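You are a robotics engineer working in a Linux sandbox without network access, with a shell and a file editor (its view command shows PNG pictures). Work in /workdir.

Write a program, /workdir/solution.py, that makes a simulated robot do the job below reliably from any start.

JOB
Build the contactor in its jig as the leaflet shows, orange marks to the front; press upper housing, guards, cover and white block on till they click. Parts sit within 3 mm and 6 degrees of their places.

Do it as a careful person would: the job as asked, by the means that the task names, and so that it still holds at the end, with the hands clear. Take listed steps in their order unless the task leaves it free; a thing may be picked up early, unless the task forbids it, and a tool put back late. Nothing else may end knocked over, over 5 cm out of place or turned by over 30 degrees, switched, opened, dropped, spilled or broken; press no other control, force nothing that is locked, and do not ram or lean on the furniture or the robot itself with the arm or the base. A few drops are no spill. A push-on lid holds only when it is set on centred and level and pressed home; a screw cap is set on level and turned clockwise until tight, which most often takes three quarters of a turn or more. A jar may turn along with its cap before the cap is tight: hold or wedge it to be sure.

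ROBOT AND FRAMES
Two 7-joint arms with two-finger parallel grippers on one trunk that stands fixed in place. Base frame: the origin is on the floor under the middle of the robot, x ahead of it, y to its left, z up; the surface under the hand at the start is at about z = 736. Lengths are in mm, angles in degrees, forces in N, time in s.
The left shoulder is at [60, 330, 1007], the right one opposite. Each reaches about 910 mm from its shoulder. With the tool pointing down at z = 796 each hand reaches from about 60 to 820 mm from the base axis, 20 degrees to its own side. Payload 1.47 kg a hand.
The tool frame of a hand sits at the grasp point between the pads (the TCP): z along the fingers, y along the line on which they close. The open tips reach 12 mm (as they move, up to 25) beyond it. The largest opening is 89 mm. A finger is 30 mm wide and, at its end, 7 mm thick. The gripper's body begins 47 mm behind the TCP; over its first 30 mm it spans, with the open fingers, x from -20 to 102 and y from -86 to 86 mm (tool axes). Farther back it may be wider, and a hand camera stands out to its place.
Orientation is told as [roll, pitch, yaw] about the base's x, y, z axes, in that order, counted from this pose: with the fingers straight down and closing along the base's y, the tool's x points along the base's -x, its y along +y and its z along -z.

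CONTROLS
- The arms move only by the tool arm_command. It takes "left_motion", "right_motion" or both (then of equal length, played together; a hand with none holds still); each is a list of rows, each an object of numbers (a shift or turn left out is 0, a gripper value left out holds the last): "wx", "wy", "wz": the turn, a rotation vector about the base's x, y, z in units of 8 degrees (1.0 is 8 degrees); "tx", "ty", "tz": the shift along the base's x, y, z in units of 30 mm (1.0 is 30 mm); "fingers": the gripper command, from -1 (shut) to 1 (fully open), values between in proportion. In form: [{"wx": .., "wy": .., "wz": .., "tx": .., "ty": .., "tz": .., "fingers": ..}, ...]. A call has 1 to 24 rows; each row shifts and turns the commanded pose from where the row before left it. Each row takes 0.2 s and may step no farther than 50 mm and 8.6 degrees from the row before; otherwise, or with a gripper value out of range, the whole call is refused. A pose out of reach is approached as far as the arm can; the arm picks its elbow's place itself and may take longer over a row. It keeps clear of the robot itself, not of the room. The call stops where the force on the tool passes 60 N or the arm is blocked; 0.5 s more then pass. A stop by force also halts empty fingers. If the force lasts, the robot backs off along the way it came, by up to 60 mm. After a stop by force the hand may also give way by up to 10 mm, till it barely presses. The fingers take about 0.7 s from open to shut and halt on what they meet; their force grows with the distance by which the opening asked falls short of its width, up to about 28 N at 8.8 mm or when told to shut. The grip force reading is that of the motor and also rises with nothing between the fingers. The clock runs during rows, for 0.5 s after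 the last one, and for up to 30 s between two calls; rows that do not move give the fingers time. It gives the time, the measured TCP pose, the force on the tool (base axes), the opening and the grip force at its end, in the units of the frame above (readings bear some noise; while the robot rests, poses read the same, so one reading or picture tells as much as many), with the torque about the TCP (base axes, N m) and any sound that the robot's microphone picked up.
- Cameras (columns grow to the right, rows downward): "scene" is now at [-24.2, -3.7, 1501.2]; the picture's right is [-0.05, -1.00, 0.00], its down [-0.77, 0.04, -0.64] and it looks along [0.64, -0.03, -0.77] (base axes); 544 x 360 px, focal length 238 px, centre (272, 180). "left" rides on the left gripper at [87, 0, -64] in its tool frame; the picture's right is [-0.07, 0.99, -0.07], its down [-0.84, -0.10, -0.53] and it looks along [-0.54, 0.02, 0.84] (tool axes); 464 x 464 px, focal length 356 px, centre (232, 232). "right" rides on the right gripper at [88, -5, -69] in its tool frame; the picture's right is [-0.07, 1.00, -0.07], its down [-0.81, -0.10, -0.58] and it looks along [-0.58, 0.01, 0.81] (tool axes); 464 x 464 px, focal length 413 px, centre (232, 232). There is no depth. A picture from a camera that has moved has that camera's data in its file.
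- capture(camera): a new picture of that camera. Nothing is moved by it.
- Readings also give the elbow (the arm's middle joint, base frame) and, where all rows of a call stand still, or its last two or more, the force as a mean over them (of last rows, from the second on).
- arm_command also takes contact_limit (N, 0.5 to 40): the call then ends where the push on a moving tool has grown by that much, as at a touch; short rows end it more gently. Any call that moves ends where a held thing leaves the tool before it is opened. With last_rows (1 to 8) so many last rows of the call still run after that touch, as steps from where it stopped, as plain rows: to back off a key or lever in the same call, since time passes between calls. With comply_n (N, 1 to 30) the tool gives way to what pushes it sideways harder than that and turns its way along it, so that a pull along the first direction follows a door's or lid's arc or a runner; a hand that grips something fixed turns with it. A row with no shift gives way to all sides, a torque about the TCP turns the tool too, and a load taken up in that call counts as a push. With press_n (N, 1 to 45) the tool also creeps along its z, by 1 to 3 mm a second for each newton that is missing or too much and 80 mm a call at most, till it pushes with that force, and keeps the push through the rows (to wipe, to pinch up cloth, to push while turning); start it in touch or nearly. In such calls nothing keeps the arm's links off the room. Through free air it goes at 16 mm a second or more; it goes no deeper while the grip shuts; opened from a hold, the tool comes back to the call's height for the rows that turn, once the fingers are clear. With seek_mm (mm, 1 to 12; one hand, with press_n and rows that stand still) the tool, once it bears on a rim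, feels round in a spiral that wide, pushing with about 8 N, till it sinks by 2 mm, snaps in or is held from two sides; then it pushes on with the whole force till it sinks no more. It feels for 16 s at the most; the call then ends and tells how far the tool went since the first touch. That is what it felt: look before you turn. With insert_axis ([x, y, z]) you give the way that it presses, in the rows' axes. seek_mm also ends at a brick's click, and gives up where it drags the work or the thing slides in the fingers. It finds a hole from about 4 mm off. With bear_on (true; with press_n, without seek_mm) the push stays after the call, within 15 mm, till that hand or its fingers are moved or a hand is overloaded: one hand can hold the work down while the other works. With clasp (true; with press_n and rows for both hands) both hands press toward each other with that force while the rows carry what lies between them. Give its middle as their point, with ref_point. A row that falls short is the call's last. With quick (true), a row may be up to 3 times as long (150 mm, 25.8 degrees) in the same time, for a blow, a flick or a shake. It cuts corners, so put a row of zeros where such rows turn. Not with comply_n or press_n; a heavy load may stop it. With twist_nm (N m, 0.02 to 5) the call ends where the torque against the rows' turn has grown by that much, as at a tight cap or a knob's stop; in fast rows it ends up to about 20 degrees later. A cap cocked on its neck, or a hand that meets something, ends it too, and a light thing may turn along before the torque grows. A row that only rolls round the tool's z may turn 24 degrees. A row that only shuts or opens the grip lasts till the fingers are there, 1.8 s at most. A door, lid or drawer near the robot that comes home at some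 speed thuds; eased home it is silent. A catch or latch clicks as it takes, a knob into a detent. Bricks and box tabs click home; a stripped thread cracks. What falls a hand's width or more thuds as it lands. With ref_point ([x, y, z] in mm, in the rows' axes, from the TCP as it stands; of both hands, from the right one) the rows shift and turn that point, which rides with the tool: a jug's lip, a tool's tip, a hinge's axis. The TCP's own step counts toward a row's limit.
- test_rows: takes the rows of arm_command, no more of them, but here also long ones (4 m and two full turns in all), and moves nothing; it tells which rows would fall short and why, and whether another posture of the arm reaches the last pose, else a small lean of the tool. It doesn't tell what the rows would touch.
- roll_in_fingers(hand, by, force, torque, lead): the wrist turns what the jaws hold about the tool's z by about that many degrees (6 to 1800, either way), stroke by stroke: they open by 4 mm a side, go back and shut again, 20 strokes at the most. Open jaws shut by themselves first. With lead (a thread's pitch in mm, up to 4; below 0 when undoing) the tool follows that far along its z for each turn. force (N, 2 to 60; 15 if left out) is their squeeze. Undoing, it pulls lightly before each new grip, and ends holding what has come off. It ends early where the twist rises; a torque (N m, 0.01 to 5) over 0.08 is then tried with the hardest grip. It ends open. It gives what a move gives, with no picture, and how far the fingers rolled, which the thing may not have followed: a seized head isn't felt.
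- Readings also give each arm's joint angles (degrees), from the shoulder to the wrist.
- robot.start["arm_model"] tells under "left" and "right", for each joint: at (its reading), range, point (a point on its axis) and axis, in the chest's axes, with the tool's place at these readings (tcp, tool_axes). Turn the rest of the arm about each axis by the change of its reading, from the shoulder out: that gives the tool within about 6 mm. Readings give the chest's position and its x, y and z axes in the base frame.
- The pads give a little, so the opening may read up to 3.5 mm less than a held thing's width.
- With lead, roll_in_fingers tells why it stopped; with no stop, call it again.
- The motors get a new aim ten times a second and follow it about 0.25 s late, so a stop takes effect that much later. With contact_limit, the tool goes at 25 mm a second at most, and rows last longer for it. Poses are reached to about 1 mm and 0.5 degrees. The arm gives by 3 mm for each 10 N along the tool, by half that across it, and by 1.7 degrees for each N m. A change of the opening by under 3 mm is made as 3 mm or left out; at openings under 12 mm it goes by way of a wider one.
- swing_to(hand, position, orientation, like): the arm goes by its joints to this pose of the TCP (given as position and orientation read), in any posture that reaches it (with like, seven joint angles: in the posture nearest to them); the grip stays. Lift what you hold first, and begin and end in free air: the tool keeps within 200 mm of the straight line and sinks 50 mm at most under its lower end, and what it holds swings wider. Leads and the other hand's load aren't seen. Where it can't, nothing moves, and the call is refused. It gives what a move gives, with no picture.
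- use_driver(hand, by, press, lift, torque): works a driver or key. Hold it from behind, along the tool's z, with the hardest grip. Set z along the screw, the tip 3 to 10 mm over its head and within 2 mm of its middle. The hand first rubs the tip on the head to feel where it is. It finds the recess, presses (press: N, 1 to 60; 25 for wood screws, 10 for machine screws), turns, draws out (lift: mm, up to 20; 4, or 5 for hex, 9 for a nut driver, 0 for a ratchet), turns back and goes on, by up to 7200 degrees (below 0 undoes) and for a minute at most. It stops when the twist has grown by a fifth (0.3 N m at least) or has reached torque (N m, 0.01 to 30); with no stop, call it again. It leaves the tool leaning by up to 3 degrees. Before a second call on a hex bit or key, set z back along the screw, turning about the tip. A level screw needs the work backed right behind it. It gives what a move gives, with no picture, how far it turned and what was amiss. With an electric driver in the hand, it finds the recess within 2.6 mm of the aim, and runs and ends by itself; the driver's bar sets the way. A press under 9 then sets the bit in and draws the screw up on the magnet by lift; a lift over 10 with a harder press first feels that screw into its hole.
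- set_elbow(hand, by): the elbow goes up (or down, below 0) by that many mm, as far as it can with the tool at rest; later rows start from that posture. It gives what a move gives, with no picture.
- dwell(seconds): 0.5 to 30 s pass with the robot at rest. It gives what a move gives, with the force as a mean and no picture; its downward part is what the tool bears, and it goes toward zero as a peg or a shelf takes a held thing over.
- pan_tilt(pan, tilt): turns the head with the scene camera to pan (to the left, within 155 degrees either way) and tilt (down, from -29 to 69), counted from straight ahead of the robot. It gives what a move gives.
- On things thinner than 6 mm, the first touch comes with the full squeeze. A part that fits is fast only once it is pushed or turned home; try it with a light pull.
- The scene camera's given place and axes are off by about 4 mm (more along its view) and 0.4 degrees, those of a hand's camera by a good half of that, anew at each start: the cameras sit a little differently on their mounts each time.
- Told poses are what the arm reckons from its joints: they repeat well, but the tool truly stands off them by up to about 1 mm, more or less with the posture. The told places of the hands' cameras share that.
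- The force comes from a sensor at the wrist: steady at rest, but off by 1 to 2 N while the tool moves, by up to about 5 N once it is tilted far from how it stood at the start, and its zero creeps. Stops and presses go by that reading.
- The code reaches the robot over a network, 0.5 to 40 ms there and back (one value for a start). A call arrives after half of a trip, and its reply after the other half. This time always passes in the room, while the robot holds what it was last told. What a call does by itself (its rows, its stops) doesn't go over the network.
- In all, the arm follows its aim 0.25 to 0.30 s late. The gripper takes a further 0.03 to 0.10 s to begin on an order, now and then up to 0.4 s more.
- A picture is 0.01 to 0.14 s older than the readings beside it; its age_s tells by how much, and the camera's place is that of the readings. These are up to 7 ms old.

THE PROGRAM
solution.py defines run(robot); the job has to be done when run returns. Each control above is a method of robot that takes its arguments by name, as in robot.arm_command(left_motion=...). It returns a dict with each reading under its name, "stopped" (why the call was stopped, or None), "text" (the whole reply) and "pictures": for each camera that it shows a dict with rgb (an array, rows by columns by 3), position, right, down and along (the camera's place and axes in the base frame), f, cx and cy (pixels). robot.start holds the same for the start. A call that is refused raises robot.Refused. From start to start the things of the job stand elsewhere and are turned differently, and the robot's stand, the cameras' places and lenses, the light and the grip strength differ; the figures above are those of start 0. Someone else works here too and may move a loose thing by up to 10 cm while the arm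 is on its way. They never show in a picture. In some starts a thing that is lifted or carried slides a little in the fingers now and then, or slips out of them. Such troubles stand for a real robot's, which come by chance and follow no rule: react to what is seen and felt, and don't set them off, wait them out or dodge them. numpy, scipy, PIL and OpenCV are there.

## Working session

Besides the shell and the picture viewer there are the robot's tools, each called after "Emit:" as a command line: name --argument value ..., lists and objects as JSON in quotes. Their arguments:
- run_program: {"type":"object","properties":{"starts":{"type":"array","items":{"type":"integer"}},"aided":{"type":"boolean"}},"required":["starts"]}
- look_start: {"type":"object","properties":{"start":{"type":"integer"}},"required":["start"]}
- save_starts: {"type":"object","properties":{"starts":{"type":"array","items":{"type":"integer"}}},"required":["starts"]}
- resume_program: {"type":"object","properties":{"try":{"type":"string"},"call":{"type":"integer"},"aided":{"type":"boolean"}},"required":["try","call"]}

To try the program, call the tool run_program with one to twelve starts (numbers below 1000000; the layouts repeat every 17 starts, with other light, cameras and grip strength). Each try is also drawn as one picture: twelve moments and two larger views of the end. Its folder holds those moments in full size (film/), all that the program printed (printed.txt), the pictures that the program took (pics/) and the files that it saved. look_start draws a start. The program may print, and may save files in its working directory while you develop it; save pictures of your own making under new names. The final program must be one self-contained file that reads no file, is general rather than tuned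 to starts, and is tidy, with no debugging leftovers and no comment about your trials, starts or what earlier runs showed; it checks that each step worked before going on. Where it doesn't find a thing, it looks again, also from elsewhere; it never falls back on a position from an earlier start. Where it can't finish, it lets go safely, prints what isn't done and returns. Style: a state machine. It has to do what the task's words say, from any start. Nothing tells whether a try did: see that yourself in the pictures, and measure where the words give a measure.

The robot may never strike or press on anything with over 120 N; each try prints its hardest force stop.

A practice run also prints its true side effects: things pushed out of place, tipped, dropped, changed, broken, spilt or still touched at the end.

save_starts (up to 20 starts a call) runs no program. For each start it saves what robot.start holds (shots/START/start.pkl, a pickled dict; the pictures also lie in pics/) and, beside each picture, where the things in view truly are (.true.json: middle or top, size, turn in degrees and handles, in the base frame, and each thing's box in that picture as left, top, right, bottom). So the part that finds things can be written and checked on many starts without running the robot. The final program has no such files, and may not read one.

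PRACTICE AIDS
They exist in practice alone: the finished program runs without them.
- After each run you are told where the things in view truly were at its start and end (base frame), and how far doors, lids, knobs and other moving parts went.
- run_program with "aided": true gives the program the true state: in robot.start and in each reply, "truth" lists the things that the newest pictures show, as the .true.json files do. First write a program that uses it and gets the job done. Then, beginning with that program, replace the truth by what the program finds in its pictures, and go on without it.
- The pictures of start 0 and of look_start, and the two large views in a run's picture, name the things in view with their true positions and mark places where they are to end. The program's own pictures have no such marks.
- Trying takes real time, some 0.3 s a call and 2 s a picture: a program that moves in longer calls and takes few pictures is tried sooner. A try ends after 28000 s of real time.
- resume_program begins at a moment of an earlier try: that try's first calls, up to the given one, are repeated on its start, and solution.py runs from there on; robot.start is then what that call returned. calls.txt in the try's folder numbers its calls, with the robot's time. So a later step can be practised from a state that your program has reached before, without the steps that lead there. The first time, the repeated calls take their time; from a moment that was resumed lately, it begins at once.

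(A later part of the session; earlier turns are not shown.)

```bash
cd /workdir && ls -la . src dev runs view | head -150
```

```text
.:
total 68
drwxr-xr-x  9 agent agent  4096 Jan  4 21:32 .
drwxr-xr-x 22 root  root   4096 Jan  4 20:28 ..
drwxr-xr-x  2 agent agent  4096 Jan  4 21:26 dev
drwxr-xr-x  2 agent agent  4096 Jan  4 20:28 pics
drwxr-xr-x 21 agent agent  4096 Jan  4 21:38 runs
drwxr-xr-x 39 agent agent  4096 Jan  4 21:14 shots
-rw-r--r--  1 agent agent 25042 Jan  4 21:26 solution.py
drwxr-xr-x  2 agent agent  4096 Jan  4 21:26 src
drwxr-xr-x  3 agent agent  4096 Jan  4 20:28 start0
drwxr-xr-x  2 agent agent  4096 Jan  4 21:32 view

dev:
total 88
drwxr-xr-x 2 agent agent  4096 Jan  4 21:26 .
drwxr-xr-x 9 agent agent  4096 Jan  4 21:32 ..
-rw-r--r-- 1 agent agent   697 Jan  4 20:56 ex1.py
-rw-r--r-- 1 agent agent  1447 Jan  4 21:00 ex2.py
-rw-r--r-- 1 agent agent  1548 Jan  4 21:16 ex3.py
-rw-r--r-- 1 agent agent  1976 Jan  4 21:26 ex4.py
-rw-r--r-- 1 agent agent  5346 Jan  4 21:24 fitdims.py
-rw-r--r-- 1 agent agent  1724 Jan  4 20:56 lib0.py
-rw-r--r-- 1 agent agent  3595 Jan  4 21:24 models.py
-rw-r--r-- 1 agent agent  1003 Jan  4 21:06 sheet.py
-rw-r--r-- 1 agent agent 13676 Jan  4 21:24 sol.pkl
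-rw-r--r-- 1 agent agent   703 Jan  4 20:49 survey.py
-rw-r--r-- 1 agent agent 23782 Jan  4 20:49 survey.txt

runs:
total 84
drwxr-xr-x 21 agent agent 4096 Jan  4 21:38 .
drwxr-xr-x  9 agent agent 4096 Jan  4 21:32 ..
drwxr-xr-x  3 agent agent 4096 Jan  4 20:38 002_start1
drwxr-xr-x  4 agent agent 4096 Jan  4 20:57 003_start9
drwxr-xr-x  4 agent agent 4096 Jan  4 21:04 004_start0
drwxr-xr-x  4 agent agent 4096 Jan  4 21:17 006_start0
drwxr-xr-x  4 agent agent 4096 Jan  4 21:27 007_start11
drwxr-xr-x  4 agent agent 4096 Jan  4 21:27 007_start3
drwxr-xr-x  4 agent agent 4096 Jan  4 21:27 007_start7
drwxr-xr-x  4 agent agent 4096 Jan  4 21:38 008_start17
drwxr-xr-x  4 agent agent 4096 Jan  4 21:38 008_start18
drwxr-xr-x  4 agent agent 4096 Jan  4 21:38 008_start19
drwxr-xr-x  4 agent agent 4096 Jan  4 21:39 008_start21
drwxr-xr-x  4 agent agent 4096 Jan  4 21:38 008_start22
drwxr-xr-x  4 agent agent 4096 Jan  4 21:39 008_start23
drwxr-xr-x  4 agent agent 4096 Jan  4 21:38 008_start25
drwxr-xr-x  4 agent agent 4096 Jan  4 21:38 008_start27
drwxr-xr-x  4 agent agent 4096 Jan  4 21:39 008_start29
drwxr-xr-x  4 agent agent 4096 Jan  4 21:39 008_start32
drwxr-xr-x  4 agent agent 4096 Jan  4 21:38 008_start33
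drwxr-xr-x  4 agent agent 4096 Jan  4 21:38 008_start9

src:
total 36
drwxr-xr-x 2 agent agent 4096 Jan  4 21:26 .
drwxr-xr-x 9 agent agent 4096 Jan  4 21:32 ..
-rw-r--r-- 1 agent agent 6717 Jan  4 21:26 a_geometry.py
-rw-r--r-- 1 agent agent 3768 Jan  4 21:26 b_parts.py
-rw-r--r-- 1 agent agent 8159 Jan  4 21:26 c_vision.py
-rw-r--r-- 1 agent agent 4422 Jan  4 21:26 d_arm.py

view:
total 43404
drwxr-xr-x 2 agent agent    4096 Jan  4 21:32 .
drwxr-xr-x 9 agent agent    4096 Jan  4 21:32 ..
-rw-r--r-- 1 agent agent 1474796 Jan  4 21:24 fit.png
-rw-r--r-- 1 agent agent 2540609 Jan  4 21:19 g.png
-rw-r--r-- 1 agent agent 1437447 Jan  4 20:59 l0.png
-rw-r--r-- 1 agent agent 4033469 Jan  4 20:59 l1.png
-rw-r--r-- 1 agent agent 2705377 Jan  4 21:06 p_arc_cover.png
-rw-r--r-- 1 agent agent 2156163 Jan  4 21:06 p_armature.png
-rw-r--r-- 1 agent agent 2523271 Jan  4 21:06 p_auxiliary_block.png
-rw-r--r-- 1 agent agent 1923835 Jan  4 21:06 p_contact_bridge.png
-rw-r--r-- 1 agent agent 2012442 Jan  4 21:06 p_contactor_coil.png
-rw-r--r-- 1 agent agent 2834907 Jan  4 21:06 p_jig.png
-rw-r--r-- 1 agent agent 2065121 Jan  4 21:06 p_laminated_core.png
-rw-r--r-- 1 agent agent 2275892 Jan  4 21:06 p_lower_housing.png
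-rw-r--r-- 1 agent agent 2125205 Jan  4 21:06 p_return_spring.png
-rw-r--r-- 1 agent agent 2802501 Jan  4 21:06 p_terminal_guard.png
-rw-r--r-- 1 agent agent 3176578 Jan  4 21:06 p_upper_housing.png
-rw-r--r-- 1 agent agent 3416109 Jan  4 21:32 s.png
-rw-r--r-- 1 agent agent 2584103 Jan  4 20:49 scenes0.png
-rw-r--r-- 1 agent agent 2307393 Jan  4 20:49 scenes1.png
```

```bash
cd /workdir && cat src/a_geometry.py src/b_parts.py
```

```text
import cv2
import numpy as np
from scipy.spatial.transform import Rotation

X, Y, Z = np.eye(3)


# ---------------------------------------------------------------- poses

def turn(vector):
    """Rotation matrix of a rotation vector in degrees."""
    return Rotation.from_rotvec(vector, degrees=True).as_matrix()


def turn_of(matrix):
    """Rotation vector, in degrees, of a rotation matrix."""
    return Rotation.from_matrix(matrix).as_rotvec(degrees=True)


def pose(position=(0, 0, 0), rotation=None):
    result = np.eye(4)
    result[:3, 3] = position
    if rotation is not None:
        result[:3, :3] = rotation
    return result


def upright(x, y, z, yaw):
    return pose((x, y, z), turn(Z * yaw))


def inverse(p):
    return pose(-p[:3, :3].T @ p[:3, 3], p[:3, :3].T)


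def apply(p, points):
    return np.asarray(points) @ p[:3, :3].T + p[:3, 3]


def raised(p, height):
    return pose(Z * height) @ p


def yaw_of(p):
    return np.degrees(np.arctan2(p[1, 0], p[0, 0]))


def tilt_of(p):
    return np.degrees(np.arccos(np.clip(p[2, 2], -1, 1)))


def wrap(angle, period=360):
    return (angle + period / 2) % period - period / 2


def length(vector):
    return np.linalg.norm(vector, axis=-1)


def unit(vector):
    return vector / np.maximum(length(vector), 1e-9)[..., None]


# ---------------------------------------------------------------- solid models

def outline(size, z, at=(0, 0)):
    """A level rectangle (size is a pair) or circle (size is a diameter), anticlockwise."""
    if np.ndim(size):
        points = np.array([(-1, -1), (1, -1), (1, 1), (-1, 1)]) * size / 2
    else:
        angles = np.arange(16) * np.pi / 8
        points = np.column_stack([np.cos(angles), np.sin(angles)]) * size / 2
    return np.column_stack([points + at, np.full(len(points), z)])


def block(colour, size, low, high, at=(0, 0), top=None):
    """A box or cylinder, tapered if its top has another size."""
    return [(colour, outline(size, low, at), outline(top or size, high, at))]


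def walls(colour, outer, inner, low, high, top=None, mouth=None):
    """A hollow box or tube as mitred walls; top and mouth are its outer and inner size above."""
    rims = [(outline(outer, low), outline(inner, low)), (outline(top or outer, high), outline(mouth or inner, high))]
    return [(colour, *(np.array([out[i - 1], out[i], ins[i], ins[i - 1]]) for out, ins in rims))
            for i in range(len(rims[0][0]))]


def blocks(colour, size, low, high, xs, ys=(0,), top=None):
    return [piece for x in xs for y in ys for piece in block(colour, size, low, high, (x, y), top)]


class Shape:
    """Convex pieces that rays can be cast at, with sample points along their edges.

    Pieces of a colour listed as rounded have no sharp edges to look for.
    """

    def __init__(self, pieces, spacing=1.5, rounded=()):
        normals, anchors, colours, first, ends = [], [], [], [], []
        for colour, low, high in pieces:
            low_next, high_next = np.roll(low, -1, 0), np.roll(high, -1, 0)
            first.append(len(normals))
            normals += [-Z, Z, *unit(np.cross(low_next - low, high - low))]
            anchors += [low[0], high[0], *low]
            colours += [colour] * (len(low) + 2)
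            if colour not in rounded:
                ends += [*zip(low, low_next), *zip(high, high_next), *zip(low, high)]
        self.normals, self.colours, self.first = np.array(normals), np.array(colours), np.array(first)
        self.offsets = (self.normals * anchors).sum(1)
        self.piece = np.searchsorted(self.first, np.arange(len(normals)), 'right') - 1
        self.ends = np.array(ends)
        spans = self.ends[:, 1] - self.ends[:, 0]
        counts = (length(spans) / spacing + 0.6).astype(int)
        edge = np.repeat(np.arange(len(spans)), counts)
        share = np.concatenate([(np.arange(n) + 0.5) / max(n, 1) for n in counts])
        points = self.ends[edge, 0] + spans[edge] * share[:, None]
        keep = np.unique(points.round(2), axis=0, return_index=True)[1]
        self.edge, self.share = edge[keep], share[keep]
        self.points, self.tangents = points[keep], unit(spans[edge[keep]])
        self.low, self.high = self.ends.min((0, 1)), self.ends.max((0, 1))
        self.middle = (self.low + self.high) / 2
        self.radius = length(self.high - self.low) / 2

    def cast(self, eye, targets, faces=True):
        """Distance from the eye to the first hit toward each target, and the face that is hit."""
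        slope = unit(targets - eye).astype(np.float32) @ self.normals.T.astype(np.float32)
        slope[slope == 0] = 1e-9
        reach = (self.offsets - self.normals @ eye).astype(np.float32) / slope
        entering = np.where(slope < 0, reach, np.float32(-np.inf))
        enter = np.maximum.reduceat(entering, self.first, 1)
        leave = np.minimum.reduceat(np.where(slope > 0, reach, np.float32(np.inf)), self.first, 1)
        enter[(enter > leave) | (enter < 0)] = 1e6
        if not faces:
            return enter.min(1)
        entering[self.piece != enter.argmin(1)[:, None]] = -np.inf
        return enter.min(1), entering.argmax(1)

    def visible_edges(self, eye, among=None):
        """Indices of the edge samples that show from the eye, and how plainly each does."""
        among = np.arange(len(self.points)) if among is None else among
        points = self.points[among]
        side = unit(np.cross(self.tangents[among], points - eye)) * 0.06
        depth_a, face_a = self.cast(eye, points + side)
        depth_b, face_b = self.cast(eye, points - side)
        in_front = abs(np.minimum(depth_a, depth_b) - length(points - eye)) < 0.7
        bend = 1 - (self.normals[face_a] * self.normals[face_b]).sum(1)
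        weight = np.where(bend > 0.2, 0.5 * np.minimum(bend, 1), 0.3 * (abs(depth_a - depth_b) > 3))
        weight[(self.colours[face_a] != self.colours[face_b]) | (np.maximum(depth_a, depth_b) > 1e5)] = 1
        shown = in_front & (weight > 0)
        return among[shown], weight[shown]

    def visible_faces(self, eye, count):
        """A grid of sight lines over the shape: where each lands, and the colour there ('' beside it)."""
        along = unit(self.middle - eye)
        across = unit(np.cross(along, (0.3, 0.8, 0.1)))
        grid = np.linspace(-1.1, 1.1, count) * self.radius
        targets = (self.middle + grid[:, None, None] * across + grid[:, None] * np.cross(along, across)).reshape(-1, 3)
        targets = targets[length(targets - self.middle) < 1.15 * self.radius]
        depth, face = self.cast(eye, targets)
        hit = depth < 1e5
        targets[hit] = eye + unit(targets[hit] - eye) * depth[hit, None]
        return targets, np.where(hit, self.colours[face], '')


# ---------------------------------------------------------------- the things of the job
# Nominal sizes in mm. Origin under the middle, x along the contactor, its front toward -y.

def both(value):
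    return -value, value


POLES = (-24, 0, 24)
POST_X = 37
RAIL_Y = 24
PLATE = 10

JIG = Shape(
    block('plate', (158.6, 103), -PLATE, -1) + block('plate', (158.6, 103), -1, 0, top=(156.6, 101))
    + walls('white', (110.6, 72.7), (98, 60), 0, 7, mouth=(100.3, 62.3))
    + block('orange', (40, 7.1), 0, 0.05, (0, -43.8)) + blocks('steel', 8, 0, 4, both(68.3), both(41.7)),
    spacing=3, rounded=['steel'])
LOWER = Shape(
    block('black', (96, 58), 0, 3) + walls('black', (96, 58), (87.2, 49.3), 3, 16.8)
    + walls('black', (91.1, 53.1), (87.2, 49.3), 16.8, 20.8)
    + walls('black', (91.1, 53.1), (87.2, 49.3), 20.8, 22.9, top=(87.21, 49.31))
    + walls('black', (61.8, 19.9), (57.5, 15.5), 3, 13.2, mouth=(59.9, 17.8))
    + blocks('black', 6.2, 3, 22, both(POST_X)) + blocks('black', 6.2, 22, 25, both(POST_X), top=3)
    + block('orange', (40, 0.1), 8, 14.7, (0, -29)), spacing=2.5)
CORE = Shape(
    block('steel', (56, 14), 0, 10) + block('steel', (14, 14), 10, 29) + block('steel', (14, 14), 29, 30, top=(12, 12))
    + blocks('steel', (9, 14), 10, 29, both(23.5)) + blocks('steel', (9, 14), 29, 30, both(23.5), top=(7, 12))
    + blocks('copper', (2.2, 12), 30, 30.05, both(23.5)))
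COIL = Shape(
    walls('white', (35.8, 41.8), (17.1, 17.1), 26.2, 28) + walls('white', (35.8, 41.8), (17.1, 17.1), 0, 1.8)
    + walls('white', (19, 19), (17.1, 17.1), 1.8, 26.2) + walls('yellow', (31, 36), (19, 19), 1.8, 26.2)
    + block('brass', (6, 5), 28, 28.05, (11, 17)) + block('brass', (6, 5), 28, 28.05, (-11, -17)), rounded=['yellow'])
SPRING = Shape(walls('wire', 10.8, 8, 0, 47.6), spacing=1)
ARMATURE = Shape(
    block('red', (85.6, 15.6), 14.5, 19) + block('red', (69.6, 9.7), 19, 31.5)
    + blocks('red', (6.3, 9.7), 31.5, 35.6, both(31.65)) + blocks('red', (6.3, 9.7), 35.6, 38.3, both(31.65), top=(3.5, 6.9))
    + blocks('red', (14.9, 9.7), 31.5, 35.6, both(12)) + blocks('red', (14.9, 9.7), 35.6, 38.3, both(12), top=(12.1, 6.9))
    + block('steel', (55.6, 13.6), 7.8, 14.5) + blocks('steel', (9, 13.6), 0, 7.8, both(23.3))
    + block('steel', (13.6, 13.6), 0, 7.8))
UPPER = Shape(
    walls('grey', (96, 58), (70.8, 11.2), 46, 48.2) + walls('grey', (96, 58), (92, 54), 0, 46)
    + block('black', (91, 53), 45.8, 46) + blocks('black', (74, 5), 48.2, 52.8, [0], both(RAIL_Y))
    + blocks('black', (74, 5), 52.8, 54, [0], both(RAIL_Y), top=(71.6, 2.6))
    + blocks('brass', (7.2, 12.3), 48.2, 48.25, POLES, both(15.5)) + blocks('grey', (5.3, 5.3), 48.2, 51.1, both(35), both(13))
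    + block('orange', (40, 0.1), 1.5, 7.8, (0, -29)) + block('label', (50, 0.1), 16.8, 32.7, (0, -29)), spacing=2.5)
BRIDGE = Shape(
    block('copper', (7.8, 26.9), 4, 13.4) + block('copper', (7.8, 26.9), 13.4, 13.9, top=(6.8, 25.9))
    + blocks('silver', (7.8, 7.7), 0, 4, [0], both(9.6)), spacing=1)
GUARD = Shape(block('blue', (77.7, 8.7), 0, 23) + blocks('black', 5.5, 23, 23.05, POLES), spacing=1.2)
COVER = Shape(block('black', (80, 36), 0, 33.7) + walls('black', (29.2, 23.2), (25.5, 19.5), 33.7, 37.8, mouth=(27.5, 21.6)))
AUXILIARY = Shape(
    block('white', (39.8, 29.8), 4.8, 23) + block('white', (39.8, 29.8), 23, 24, top=(37.8, 27.8))
    + block('white', (24, 18), 0, 4.8) + block('green', (12.1, 8.1), 24, 24.05)
    + blocks('silver', 4.9, 24, 24.05, both(13), both(9)))

PAD_WIDTH, PAD_THICKNESS = 30, 7
FINGER = Shape(
    block('pad', (PAD_WIDTH, 6.2), 0, 38, (0, 3.1)) + block('pad', (17, 6), 7.5, 38, (0, 9.2))
    + block('link', (22, 16), 38, 75, (0, 11)) + block('link', (14, 8), 40, 62, (0, 20), top=(14, 40)),
    rounded=['link'])
```

```bash
cd /workdir && cat src/c_vision.py src/d_arm.py dev/ex4.py
```

```text
# ---------------------------------------------------------------- seeing

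class Body:
    """A shape at a pose: in the base frame, or in the tool's frame if it rides with the hand."""

    def __init__(self, shape, where, scale=1.0, riding=False):
        self.shape, self.pose, self.scale, self.riding = shape, where, scale, riding

    def copy(self, where=None):
        return Body(self.shape, self.pose if where is None else where, self.scale, self.riding)

    def point(self, nominal):
        return apply(self.pose, np.asarray(nominal) * self.scale)

    @property
    def middle(self):
        return self.point(self.shape.middle)

    @property
    def corners(self):
        return self.point(self.shape.ends.reshape(-1, 3))


class View:
    """A picture and the camera that took it."""

    def __init__(self, picture, arm=None):
        axes = np.column_stack([picture['right'], picture['down'], picture['along']])
        self.told = pose(picture['position'], Rotation.from_matrix(axes).as_matrix())
        self.focal = picture['f']
        self.centre = np.array([picture['cx'], picture['cy']]) - 0.5
        self.rgb = picture['rgb']
        self.smooth = cv2.GaussianBlur(self.rgb.astype(np.float32), (0, 0), 0.7)
        self.arm = arm
        self.tool = self.told @ inverse(arm.mount) if arm else None
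        self.fingers = arm.fingers() if arm else []
        self.slack = np.zeros(3)

    @property
    def camera(self):
        return pose(self.slack) @ self.told @ self.arm.lens if self.arm else self.told

    def frame_of(self, body):
        """The body's pose in the camera's frame."""
        return inverse(self.arm.mount @ self.arm.lens if body.riding else self.camera) @ body.pose

    def pixels(self, points):
        """Where points of the camera's frame show."""
        return points[..., :2] / np.maximum(points[..., 2:], 1) * self.focal + self.centre

    def shows(self, points, hiding, but=None):
        """Which points of the camera's frame lie in the picture with nothing in front of them."""
        shown = (abs(self.pixels(points) - self.centre) < self.centre - 4).all(1)
        rays = unit(points)
        for body in [*hiding, *self.fingers]:
            frame = self.frame_of(body)
            middle = apply(frame, body.shape.middle * body.scale)
            near = np.flatnonzero(shown & (length(np.cross(rays, middle)) < body.shape.radius))
            if body is not but and len(near):
                back = inverse(frame)
                depth = body.shape.cast(back[:3, 3] / body.scale, apply(back, points[near]) / body.scale, faces=False)
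                shown[near] = depth * body.scale > length(points[near]) - 1
        return shown

    def edges_of(self, body, hiding):
        frame = self.frame_of(body)
        index, weight = body.shape.visible_edges(inverse(frame)[:3, 3] / body.scale)
        shown = self.shows(apply(frame, body.shape.points[index] * body.scale), hiding, body)
        return index[shown], weight[shown]

    def faces_of(self, body, hiding, count=36):
        """Pixels that show the body, and the colour that each should have."""
        frame = self.frame_of(body)
        points, colours = body.shape.visible_faces(inverse(frame)[:3, 3] / body.scale, count)
        points = apply(frame, points * body.scale)
        shown = (colours != '') & self.shows(points, hiding, body)
        return self.pixels(points[shown]).round().astype(int), colours[shown]

    def nearest_edges(self, pixels, normals, blur):
        """How far along each normal the picture has an edge, and how surely."""
        steps = np.arange(-1, 1.001, 0.5 / np.ceil(2.5 * blur + 1)) * np.ceil(2.5 * blur + 1)
        profile = 0
        for aside in (-1.5, 0, 1.5):
            line = (pixels + aside * normals[:, ::-1] * (-1, 1))[:, None] + steps[:, None] * normals[:, None]
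            profile += cv2.remap(self.smooth, line.astype(np.float32), None, cv2.INTER_CUBIC,
                                 borderMode=cv2.BORDER_REPLICATE) / 3
        slope = np.sqrt(((profile[:, 2:] - profile[:, :-2]) ** 2).mean(2))
        before, here, after = slope[:, :-2], slope[:, 1:-1], slope[:, 2:]
        peak = (here > before) & (here >= after)
        offsets = steps[2:-2] + peak * 0.25 * (before - after) / np.minimum(before - 2 * here + after, -1e-6)
        pull = peak * here ** 2 / (here ** 2 + 16) * np.exp(-0.5 * (offsets / blur) ** 2)
        return (pull * offsets).sum(1) / (pull.sum(1) + 1e-9), pull.sum(1)


def moved_by(step):
    return pose(step[:3], turn(step[3:]))


def fit(views, loose, hiding=(), blur=4.0, calibrate=False, scale_play=0.0):
    """Moves bodies until their edges lie on those of the pictures.

    loose lists (body, frame, play): the body may shift along and turn about the frame's axes by about
    play (mm, degrees). With calibrate, the hand camera's seat is refined too, with the fingers as a gauge.
    Returns for each body the share of its edges that the pictures bear out.
    """
    bodies = [body for body, _, _ in loose]
    hiding = [*bodies, *(body for body in hiding if body not in bodies)]
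    first_slack = 6 * len(loose)
    play = np.concatenate([*(play for _, _, play in loose), [0.25 * (len(views) > 1)] * 3 * len(views),
                           np.multiply((2.5, 2.5, 3.5, 0.4, 0.4, 0.4), calibrate), [scale_play]])
    stiffness = 1 / np.maximum(play, 1e-6) ** 2
    state = np.zeros(len(play))
    poses, scales, lens = [body.pose for body in bodies], [body.scale for body in bodies], views[0].arm.lens
    blurs = [*np.geomspace(blur, 0.8, 4 + int(4 * np.log(blur / 0.8))), 0.8, 0.8]
    for count, blur in enumerate(blurs):
        if count in (0, len(blurs) // 2):
            sights = [(i, body, *view.edges_of(body, hiding)) for i, view in enumerate(views)
                      for body in bodies + view.fingers * calibrate]
        matrix, vector = np.diag(stiffness), -stiffness * state
        found, wanted = np.zeros(len(bodies)), np.full(len(bodies), 5.0)
        for i, body, index, weight in sights:
            if not len(index):
                continue
            view, frame = views[i], views[i].frame_of(body)
            points = apply(frame, body.shape.points[index] * body.scale)
            pixels = view.pixels(points)
            normals = unit(view.pixels(points + 0.1 * body.shape.tangents[index] @ frame[:3, :3].T) - pixels)
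            normals = normals[:, ::-1] * (-1, 1)
            offset, sureness = view.nearest_edges(pixels, normals, blur)
            gain = np.column_stack([normals * view.focal, -(normals * (pixels - view.centre)).sum(1)]) / points[:, 2:]
            rows = np.zeros((len(index), len(state)))
            rows[:, -7:-1] = -np.hstack([gain, np.radians(np.cross(points, gain))])
            if not body.riding:
                rows[:, first_slack + 3 * i:first_slack + 3 * i + 3] = -gain @ view.camera[:3, :3].T
            if body in bodies:
                k = bodies.index(body)
                pivot = frame @ inverse(body.pose) @ loose[k][1]
                lever = points - apply(pivot, state[6 * k:6 * k + 3])
                rows[:, 6 * k:6 * k + 3] = gain @ pivot[:3, :3]
                rows[:, 6 * k + 3:6 * k + 6] = np.radians(np.cross(lever, gain)) @ pivot[:3, :3]
                rows[:, -1] = (gain * (points - frame[:3, 3])).sum(1) / body.scale
                found[k] += weight @ np.minimum(sureness, 1)
                wanted[k] += weight.sum()
            trust = weight * sureness / (sureness + 0.3) / (8 * blur ** 2)
            matrix += rows.T @ (rows * trust[:, None])
            vector += rows.T @ (trust * offset)
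        state += np.linalg.solve(matrix, vector)
        for k, (body, frame, _) in enumerate(loose):
            body.pose = frame @ moved_by(state[6 * k:6 * k + 6]) @ inverse(frame) @ poses[k]
            body.scale = scales[k] + state[-1]
        for i, view in enumerate(views):
            view.slack = state[first_slack + 3 * i:first_slack + 3 * i + 3].copy()
        if calibrate:
            views[0].arm.lens = lens @ moved_by(state[-7:-1])
    for view in views:
        view.slack = np.zeros(3)
    return found / wanted


# ---------------------------------------------------------------- moving

DOWNWARD = np.diag([-1.0, 1.0, -1.0])
WIDEST = 88.8


def tip_reach(opening):
    """How far the fingertips reach beyond the TCP; they swing on links of 55 mm."""
    return np.sqrt(55 ** 2 - (opening / 2 - 9) ** 2) - 29.6


def heading_and_lean(tool):
    """Splits a tool pose into a turn about the vertical and a lean (a rotation vector in the turned frame)."""
    rotation = tool[:3, :3] @ DOWNWARD
    heading = np.degrees(np.arctan2(rotation[1, 0] - rotation[0, 1], rotation[0, 0] + rotation[1, 1]))
    return heading, turn_of(turn(-heading * Z) @ rotation)


def row_between(start, goal):
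    step = [*(goal[:3, 3] - start[:3, 3]) / 30, *turn_of(goal[:3, :3] @ start[:3, :3].T) / 8]
    return dict(zip(('tx', 'ty', 'tz', 'wx', 'wy', 'wz'), map(float, step)))


class Arm:
    """One arm with its gripper and camera. aim is the commanded pose, from which rows count."""

    def __init__(self, robot, hand):
        self.robot, self.hand, self.reply = robot, hand, robot.start
        self.side = 1 if hand == 'left' else -1
        self.shoulder = np.array([60, 330 * self.side, 1007.0])
        self.aim = self.tool
        picture = robot.start['pictures'].get(hand) or robot.capture(camera=hand)['pictures'][hand]
        self.mount = inverse(self.tool) @ View(picture).told
        self.lens = np.eye(4)

    def read(self, name):
        return np.array(self.reply[f'{self.hand}_{name}'])

    @property
    def tool(self):
        rotation = Rotation.from_euler('xyz', self.read('orientation'), degrees=True).as_matrix()
        return pose(self.read('position'), rotation @ DOWNWARD)

    @property
    def opening(self):
        return float(self.read('grip_width'))

    def fingers(self):
        tip = pose((0, self.opening / 2, tip_reach(self.opening)), DOWNWARD)
        return [Body(FINGER, upright(0, 0, 0, yaw) @ tip, riding=True) for yaw in (0, 180)]

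    def look(self):
        return View(self.robot.capture(camera=self.hand)['pictures'][self.hand], self)

    def bearing(self, point):
        return np.degrees(np.arctan2(*(point - self.shoulder)[1::-1]))

    def winding(self, tool):
        """How far the wrist is wound from its stop, where the camera would look straight outward."""
        return self.side * (heading_and_lean(tool)[0] - self.bearing(tool[:3, 3])) % 360

    def path(self, goals, step=45.0, angle=8.0):
        """Poses from the aim through the goals, never winding the wrist across its stop."""
        poses = [self.aim]
        for goal in goals:
            ends = [np.array([*p[:3, 3], *heading_and_lean(p)[1], self.bearing(p[:3, 3]) + self.side * self.winding(p)])
                    for p in (poses[-1], goal)]
            change = ends[1] - ends[0]
            count = int(max(length(change[:3]) / step, length(change[3:]) / angle)) + 1
            for values in np.linspace(*ends, count + 1)[1:]:
                poses.append(pose(values[:3], turn(Z * values[6]) @ turn(values[3:6]) @ DOWNWARD))
        return poses

    def command(self, rows, **options):
        self.reply = self.robot.arm_command(**{self.hand + '_motion': rows}, **options)
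        return self.reply['stopped']

    def move(self, *goals, opening=None, step=45.0, rest=1, **options):
        """Moves through the goals. Returns why the robot stopped early, or None."""
        poses = self.path(goals, step)
        poses += poses[-1:] * rest
        grip = {} if opening is None else {'fingers': float(np.clip(2 * opening / WIDEST - 1, -1, 1))}
        rows = [row_between(start, goal) | grip for start, goal in zip(poses, poses[1:])]
        stopped = None
        while rows and not stopped:
            stopped, rows = self.command(rows[:24], **options), rows[24:]
        self.aim = self.tool if stopped or not self.is_at(poses[-1]) else poses[-1]
        return stopped

    def is_at(self, goal):
        miss = inverse(goal) @ self.tool
        return length(miss[:3, 3]) < 3 and length(turn_of(miss[:3, :3])) < 1.5

    def viewpoint(self, target, distance, winding, lean=0.0):
        """The tool pose from which the camera looks at the target, the fingers leaning outward."""
        outward = self.bearing(target)
        rotation = turn(Z * outward) @ turn(-Y * lean) @ turn(Z * self.side * winding) @ DOWNWARD
        return pose(target - rotation @ apply(self.mount, Z * distance), rotation)

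import pickle
def run(robot):
    arms=[Arm(robot,h) for h in('left','right')]
    rec={'truth':{},'views':[],'mount':{a.hand:a.mount for a in arms}}
    def note(d):
        for t in d.get('truth',[]): rec['truth'][t['name'],tuple(t['centre'])]=dict(t,t=arms[0].reply['time_s'])
    def snap(a,tag):
        d=robot.capture(camera=a.hand); note(d)
        rec['views'].append((tag,a.hand,a.opening,d['pictures'][a.hand],d['truth']))
        print(tag,a.hand,a.reply['time_s'],a.read('position'),a.read('joint angles'),round(a.winding(a.tool)))
    note(robot.start)
    for a in arms: a.move(pose((330,a.side*520,1020),turn(Z*a.side*90)@DOWNWARD))
    robot.pan_tilt(pan=0,tilt=50)
    d=robot.capture(camera='scene'); note(d); rec['scene']=d['pictures']['scene']
    v=View(rec['scene'])
    xs,ys=np.meshgrid(np.arange(450,760,2.),np.arange(-250,250,2.),indexing='ij')
    px=v.pixels(apply(inverse(v.camera),np.stack([xs,ys,xs*0+751],-1))).astype(np.float32)
    g=np.log(cv2.remap(v.smooth,px,None,cv2.INTER_LINEAR)[...,0]+10)
    sc=cv2.blur(g,(70,44))-cv2.blur(g,(90,70))
    i=np.unravel_index(sc.argmax(),sc.shape); jig=np.array([xs[i],ys[i],751]); rec['jig']=jig; print(jig)
    for a in arms:
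        for dist,w,lean,op in ((330,30,0,88),(215,40,22,60),(260,120,0,60),(210,130,18,30),(220,290,10,88)):
            g=a.viewpoint(jig,dist,w,lean); a.move(g,opening=op,rest=2); snap(a,'jig')
            if not a.is_at(g): print('SHORT')
        P=np.array([t['centre'] for t in rec['truth'].values() if 'tray' not in t['name'] and 'leaf' not in t['name'] and (t['centre'][1]-jig[1])*a.side>0])
        c=(P.max(0)+P.min(0))/2
        for dist,w,lean in ((340,270,0),(340,90,0),(330,20,0)):
            g=a.viewpoint(c,dist,w,lean); a.move(g,opening=88,rest=2); snap(a,'tray')
            if not a.is_at(g): print('SHORT')
        a.move(pose((330,a.side*520,1020),turn(Z*a.side*90)@DOWNWARD))
    pickle.dump(rec,open('survey.pkl','wb'))
    print('\n'*40+' '*2000)
```

```bash
cd /workdir && cat dev/fitdims.py dev/lib0.py; head -c 1500 dev/survey.txt; ls runs/008_start9 runs/008_start9/pics | head -60
```

```text
import sys,pickle,inspect,json,time; sys.path.insert(0,'/workdir/dev')
from models import *
class View:
    def __init__(s,p):
        s.rgb=p['rgb']; s.f=p['f']; s.c=np.array([p['cx'],p['cy']])-0.5
        Rm=np.array([p['right'],p['down'],p['along']]).T
        s.pose=pose(p['position'],Rotation.from_matrix(Rm).as_matrix())
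        s.smooth=cv2.GaussianBlur(s.rgb.astype(np.float32),(0,0),0.7)
    def pix(s,q): return q[:,:2]/q[:,2:]*s.f+s.c
    def peaks(s,uv,n,R):
        k=np.arange(-R-1,R+1.01,0.5); t=np.column_stack([-n[:,1],n[:,0]])
        prof=0
        for o in (-1.5,0,1.5):
            g=((uv+o*t)[:,None]+k[None,:,None]*n[:,None]).astype(np.float32)
            prof=prof+cv2.remap(s.smooth,g[...,0],g[...,1],cv2.INTER_CUBIC,borderMode=cv2.BORDER_REPLICATE)/3
        g=np.sqrt(((prof[:,2:]-prof[:,:-2])**2).mean(2)); a,b,c=g[:,:-2],g[:,1:-1],g[:,2:]
        pk=(b>a)&(b>=c)
        off=k[2:-2]+0.25*np.where(pk,(a-c)/np.minimum(a-2*b+c,-1e-6),0)
        return off,pk*b**2/(b**2+16)
def d6(v): return pose(v[:3],turn(v[3:]))
def solve(V,names,scale,z0,free,init=None,sig=(5,3,2,1.5,1,.8,.7,.7)):
    # V: (truth, hand, View)
    P={}; 
    for h in('left','right'):
        for i in range(6): P['cam',h,i]=(0,3 if i<3 else .4)
    for n in names:
        t=[v[0] for v in V if v[0]['name']==n][0]
        j=n=='jig'
        for k,val,sg in (('x',t['centre'][0],10 if j else 1),('y',t['centre'][1],10 if j else 1),('z',z0+(6 if j else 0),5 if j else .5),('yaw',t['yaw'],5 if j else 1)): P['pose',n,k]=(val,sg)
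        for k,p in inspect.signature(M[n]).parameters.items(): P['dim',n,k]=(p.default,1.5 if free else 1e-3)
    for i,v in enumerate(V):
        if v[0]['name'] in names:
            for k in range(3): P['jit',i,k]=(0,0.15)
    keys=list(P); x0=np.array([P[k][0] for k in keys],float); sd=np.array([P[k][1] for k in keys]); x=x0.copy(); ix={k:i for i,k in enumerate(keys)}
    if init:
        for k in keys:
            if k in init: x[ix[k]]=init[k]
    def shape(x,n): return Shape(M[n](**{k[2]:x[ix[k]] for k in keys if k[:2]==('dim',n)}))
    def T(x,i):
        t,h,v=V[i]; n=t['name']
        cam=pose([x[ix['jit',i,k]] for k in range(3)])@v.pose@d6(np.array([x[ix['cam',h,k]] for k in range(6)]))
        return inverse(cam)@upright(*[x[ix['pose',n,k]] for k in('x','y','z','yaw')])
    for sg in sig:
        A=np.diag(1/sd**2); b=(x0-x)/sd**2; rep={}; draw={}
        for n in names:
            S=shape(x,n); dk=[k for k in keys if k[:2]==('dim',n)] if free else []
            dS={}
            for k in dk:
                y=x.copy(); y[ix[k]]+=.01; e=shape(y,n).ends
                dS[k]=e[S.edge,0]+(e[S.edge,1]-e[S.edge,0])*S.share[:,None]
            for i,(t,h,v) in enumerate(V):
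                if t['name']!=n: continue
                Ti=T(x,i); idx,w=S.visible_edges(inverse(Ti)[:3,3]/scale)
                uv=v.pix(apply(Ti,S.points[idx]*scale)); ok=((uv>5)&(uv<458)).all(1); idx,w,uv=idx[ok],w[ok],uv[ok]
                if len(idx)<10: continue
                tg=unit(v.pix(apply(Ti,(S.points[idx]+.1*S.tangents[idx])*scale))-uv); nn=np.column_stack([-tg[:,1],tg[:,0]])
                off,st=v.peaks(uv,nn,np.ceil(2.5*sg))
                e=st*np.exp(-.5*(off/sg)**2); tot=e.sum(1); r=(e*off).sum(1)/(tot+1e-9); ww=w*tot/(tot+.3)/4
                cols=[];J=[]
                for k in keys:
                    if k[:2] in(('cam',h),('pose',n),('jit',i)):
                        y=x.copy(); y[ix[k]]+=.01; J.append(((v.pix(apply(T(y,i),S.points[idx]*scale))-uv)*nn).sum(1)/.01); cols.append(ix[k])
                for k in dk: J.append(((v.pix(apply(Ti,dS[k][idx]*scale))-uv)*nn).sum(1)/.01); cols.append(ix[k])
                J=np.array(J).T; A[np.ix_(cols,cols)]+=J.T@(J*ww[:,None]); b[cols]+=J.T@(ww*r)
                rep.setdefault(n,[]).append((w*np.minimum(tot,1)).sum()/w.sum()); draw[i]=(uv,tot,w)
        x=x+np.linalg.solve(A,b)
    return dict(zip(keys,x)),rep,draw
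def tile(v,uv,tot,S=380):
    c=(uv.max(0)+uv.min(0))/2; r=(uv.max(0)-uv.min(0)).max()/2*1.1; k=2*r/S
    im=cv2.warpAffine(v.rgb,np.array([[-k,0,c[0]+r],[0,-k,c[1]+r]]),(S,S),flags=cv2.INTER_CUBIC|cv2.WARP_INVERSE_MAP)
    im=np.ascontiguousarray((255*(im[...,::-1]/255.)**.65).astype(np.uint8))
    for p,t in zip((c+r-uv)/k,tot): cv2.circle(im,(int(p[0]*8),int(p[1]*8)),5,(0,255,0) if t>.3 else (0,0,255),-1,cv2.LINE_AA,3)
    return im
def report(sol,rep,names):
    for h in('left','right'): print(h,[round(float(sol['cam',h,i]),2) for i in range(6)])
    for n in names: print(n,np.round(np.mean(rep[n]),2),' '.join('%s=%.1f'%(k[2],v) for k,v in sol.items() if k[1]==n))
if __name__=='__main__':
    raw=pickle.load(open('runs/004_start0/views.pkl','rb'))
    V=[]
    for t,yaw,pitch,p in raw:
        if t['name']=='jig': t=dict(t,centre=[635,13,745],yaw=-79.5)
        V.append((t,'left' if t['centre'][1]>100 else 'right',View(p)))
    names=[n for n in M if n!='return spring']
    sol,rep,draw=solve(V,names,0.978,739.4,False,sig=(8,8,8,5,5,5,5,3,3,3,2,2,2,1.5,1.5,1))
    sol,rep,draw=solve(V,names,0.978,739.4,True,sol,sig=(2,2,2,2,2,1.5,1.5,1.5,1,1,.8,.7,.7)); report(sol,rep,names)
    pickle.dump(sol,open('dev/sol.pkl','wb'))
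    ii=[i for i in draw if V[i][0]['name']=='jig']
    cv2.imwrite('view/fit.png',np.hstack([tile(V[i][2],*draw[i][:2],S=600) for i in (ii[1],ii[-2],ii[-4])]))
import numpy as np, pickle, json
from scipy.spatial.transform import Rotation as Rot
R0=np.diag([-1.,1.,-1.])
def rpy2R(o): return Rot.from_euler('xyz',o,degrees=True).as_matrix()@R0
def R2rpy(R): return Rot.from_matrix(R@R0.T).as_euler('xyz',degrees=True)
class Arm:
    def __init__(s,robot,hand,st):
        s.r=robot; s.h=hand; s.st=st
        p=robot.start['pictures'].get(hand) or robot.capture(camera=hand)['pictures'][hand]
        P,R=s.pose()
        s.cp=R.T@(p['position']-P); s.cR=R.T@np.array([p['right'],p['down'],p['along']]).T
    def pose(s):
        d=s.st['last']; return np.array(d[s.h+'_position']),rpy2R(d[s.h+'_orientation'])
    def rows(s,P,R,fingers=None,step=40,astep=8):
        P0,Rc=s.pose()
        d=np.array(P,float)-P0; w=Rot.from_matrix(R@Rc.T).as_rotvec(degrees=True)
        n=int(max(1,np.ceil(np.linalg.norm(d)/step),np.ceil(np.linalg.norm(w)/astep)))
        row=dict(zip(('tx','ty','tz','wx','wy','wz'),[float(v) for v in list(d/n/30)+list(w/n/8)]))
        if fingers is not None: row['fingers']=fingers
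        return [dict(row) for _ in range(n)]
    def cmd(s,rows,**k):
        for i in range(0,len(rows),24):
            d=s.r.arm_command(**{s.h+'_motion':rows[i:i+24]},**k); s.st['last']=d
            if d['stopped']: print('STOP',d['stopped']); break
        return d
    def move(s,P,R,fingers=None,step=40,**k):
        return s.cmd(s.rows(P,R,fingers,step),**k)
    def snap(s,name=None):
        d=s.r.capture(camera=s.h); s.st['last']=d if s.h+'_position' in d else s.st['last']
        if name: pickle.dump(d,open(name+'.pkl','wb'))
        return d
    def look(s,target,dist,R):
        c=np.array(target,float)-dist*(R@s.cR[:,2])
        return s.move(c-R@s.cp,R)
== 0 [425.2, 181.8, 1078.5] [434.1, -160.2, 1032.0] [-2.7, 50.0] [238, 356, 413]
   lower housing      [660.0, 318.0, 752.0] [94.0, 57.0, 24.0] 77.0 0 [739.0, 764.0]
   laminated core     [559.0, 378.0, 754.0] [55.0, 14.0, 29.0] 132.0 0 [739.0, 769.0]
   contactor coil     [574.0, 312.0, 753.0] [35.0, 41.0, 27.0] -26.0 0 [739.0, 767.0]
   return spring      [531.0, 275.0, 763.0] [11.0, 11.0, 47.0] -123.0 0 [739.0, 786.0]
   return spring      [545.0, 233.0, 763.0] [11.0, 11.0, 47.0] -85.0 0 [739.0, 786.0]
   armature           [675.0, 203.0, 758.0] [84.0, 16.0, 38.0] -68.0 0 [739.0, 777.0]
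   contact bridge     [523.0, -205.0, 746.0] [8.0, 26.0, 13.0] 86.0 0 [739.0, 753.0]
   contact bridge     [541.0, -247.0, 746.0] [8.0, 26.0, 13.0] 39.0 0 [739.0, 753.0]
   contact bridge     [559.0, -300.0, 746.0] [8.0, 26.0, 13.0] -117.0 0 [739.0, 753.0]
   upper housing      [667.0, -189.0, 766.0] [94.0, 57.0, 53.0] 109.0 0 [739.0, 792.0]
   terminal guard     [604.0, -370.0, 750.0] [76.0, 9.0, 22.0] 153.0 0 [739.0, 762.0]
   terminal guard     [644.0, -321.0, 750.0] [76.0, 9.0, 22.0] -2.0 0 [739.0, 762.0]
   arc cover          [700.0, -285.0, 758.0] [78.0, 35.0, 37.0] 161.0 0 [739.0, 776.0]
   auxiliary block    [572.0, -223.0, 751.0] [39.0, 29.0, 23.0] 123.0 0 [739.0, 763.0]
   top parts tray     [631.0, -259.0, 740.0] [251.0, 210.0, 9.0] -63.0 0 [735.0, 745.0]
   magnet parts tray  [615.0, 286.0, 743.0] [253.0, 214.0, 16.0] -101.0 0 [735.0, 751.0]
== 1 [444.9, 295.5, 985.8] [487.4, -1runs/008_start9:
calls.txt
film
film.png
pics
printed.txt
solution.py
survey.pkl

runs/008_start9/pics:
000_left.json
000_left.png
000_right.json
000_right.png
000_scene.json
000_scene.png
005_scene.json
005_scene.png
007_left.json
007_left.png
010_left.json
010_left.png
012_left.json
012_left.png
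014_left.json
014_left.png
017_left.json
017_left.png
019_left.json
019_left.png
023_left.json
023_left.png
025_left.json
025_left.png
029_right.json
029_right.png
032_right.json
032_right.png
034_right.json
034_right.png
036_right.json
036_right.png
039_right.json
039_right.png
041_right.json
041_right.png
045_right.json
045_right.png
047_right.json
047_right.png
```

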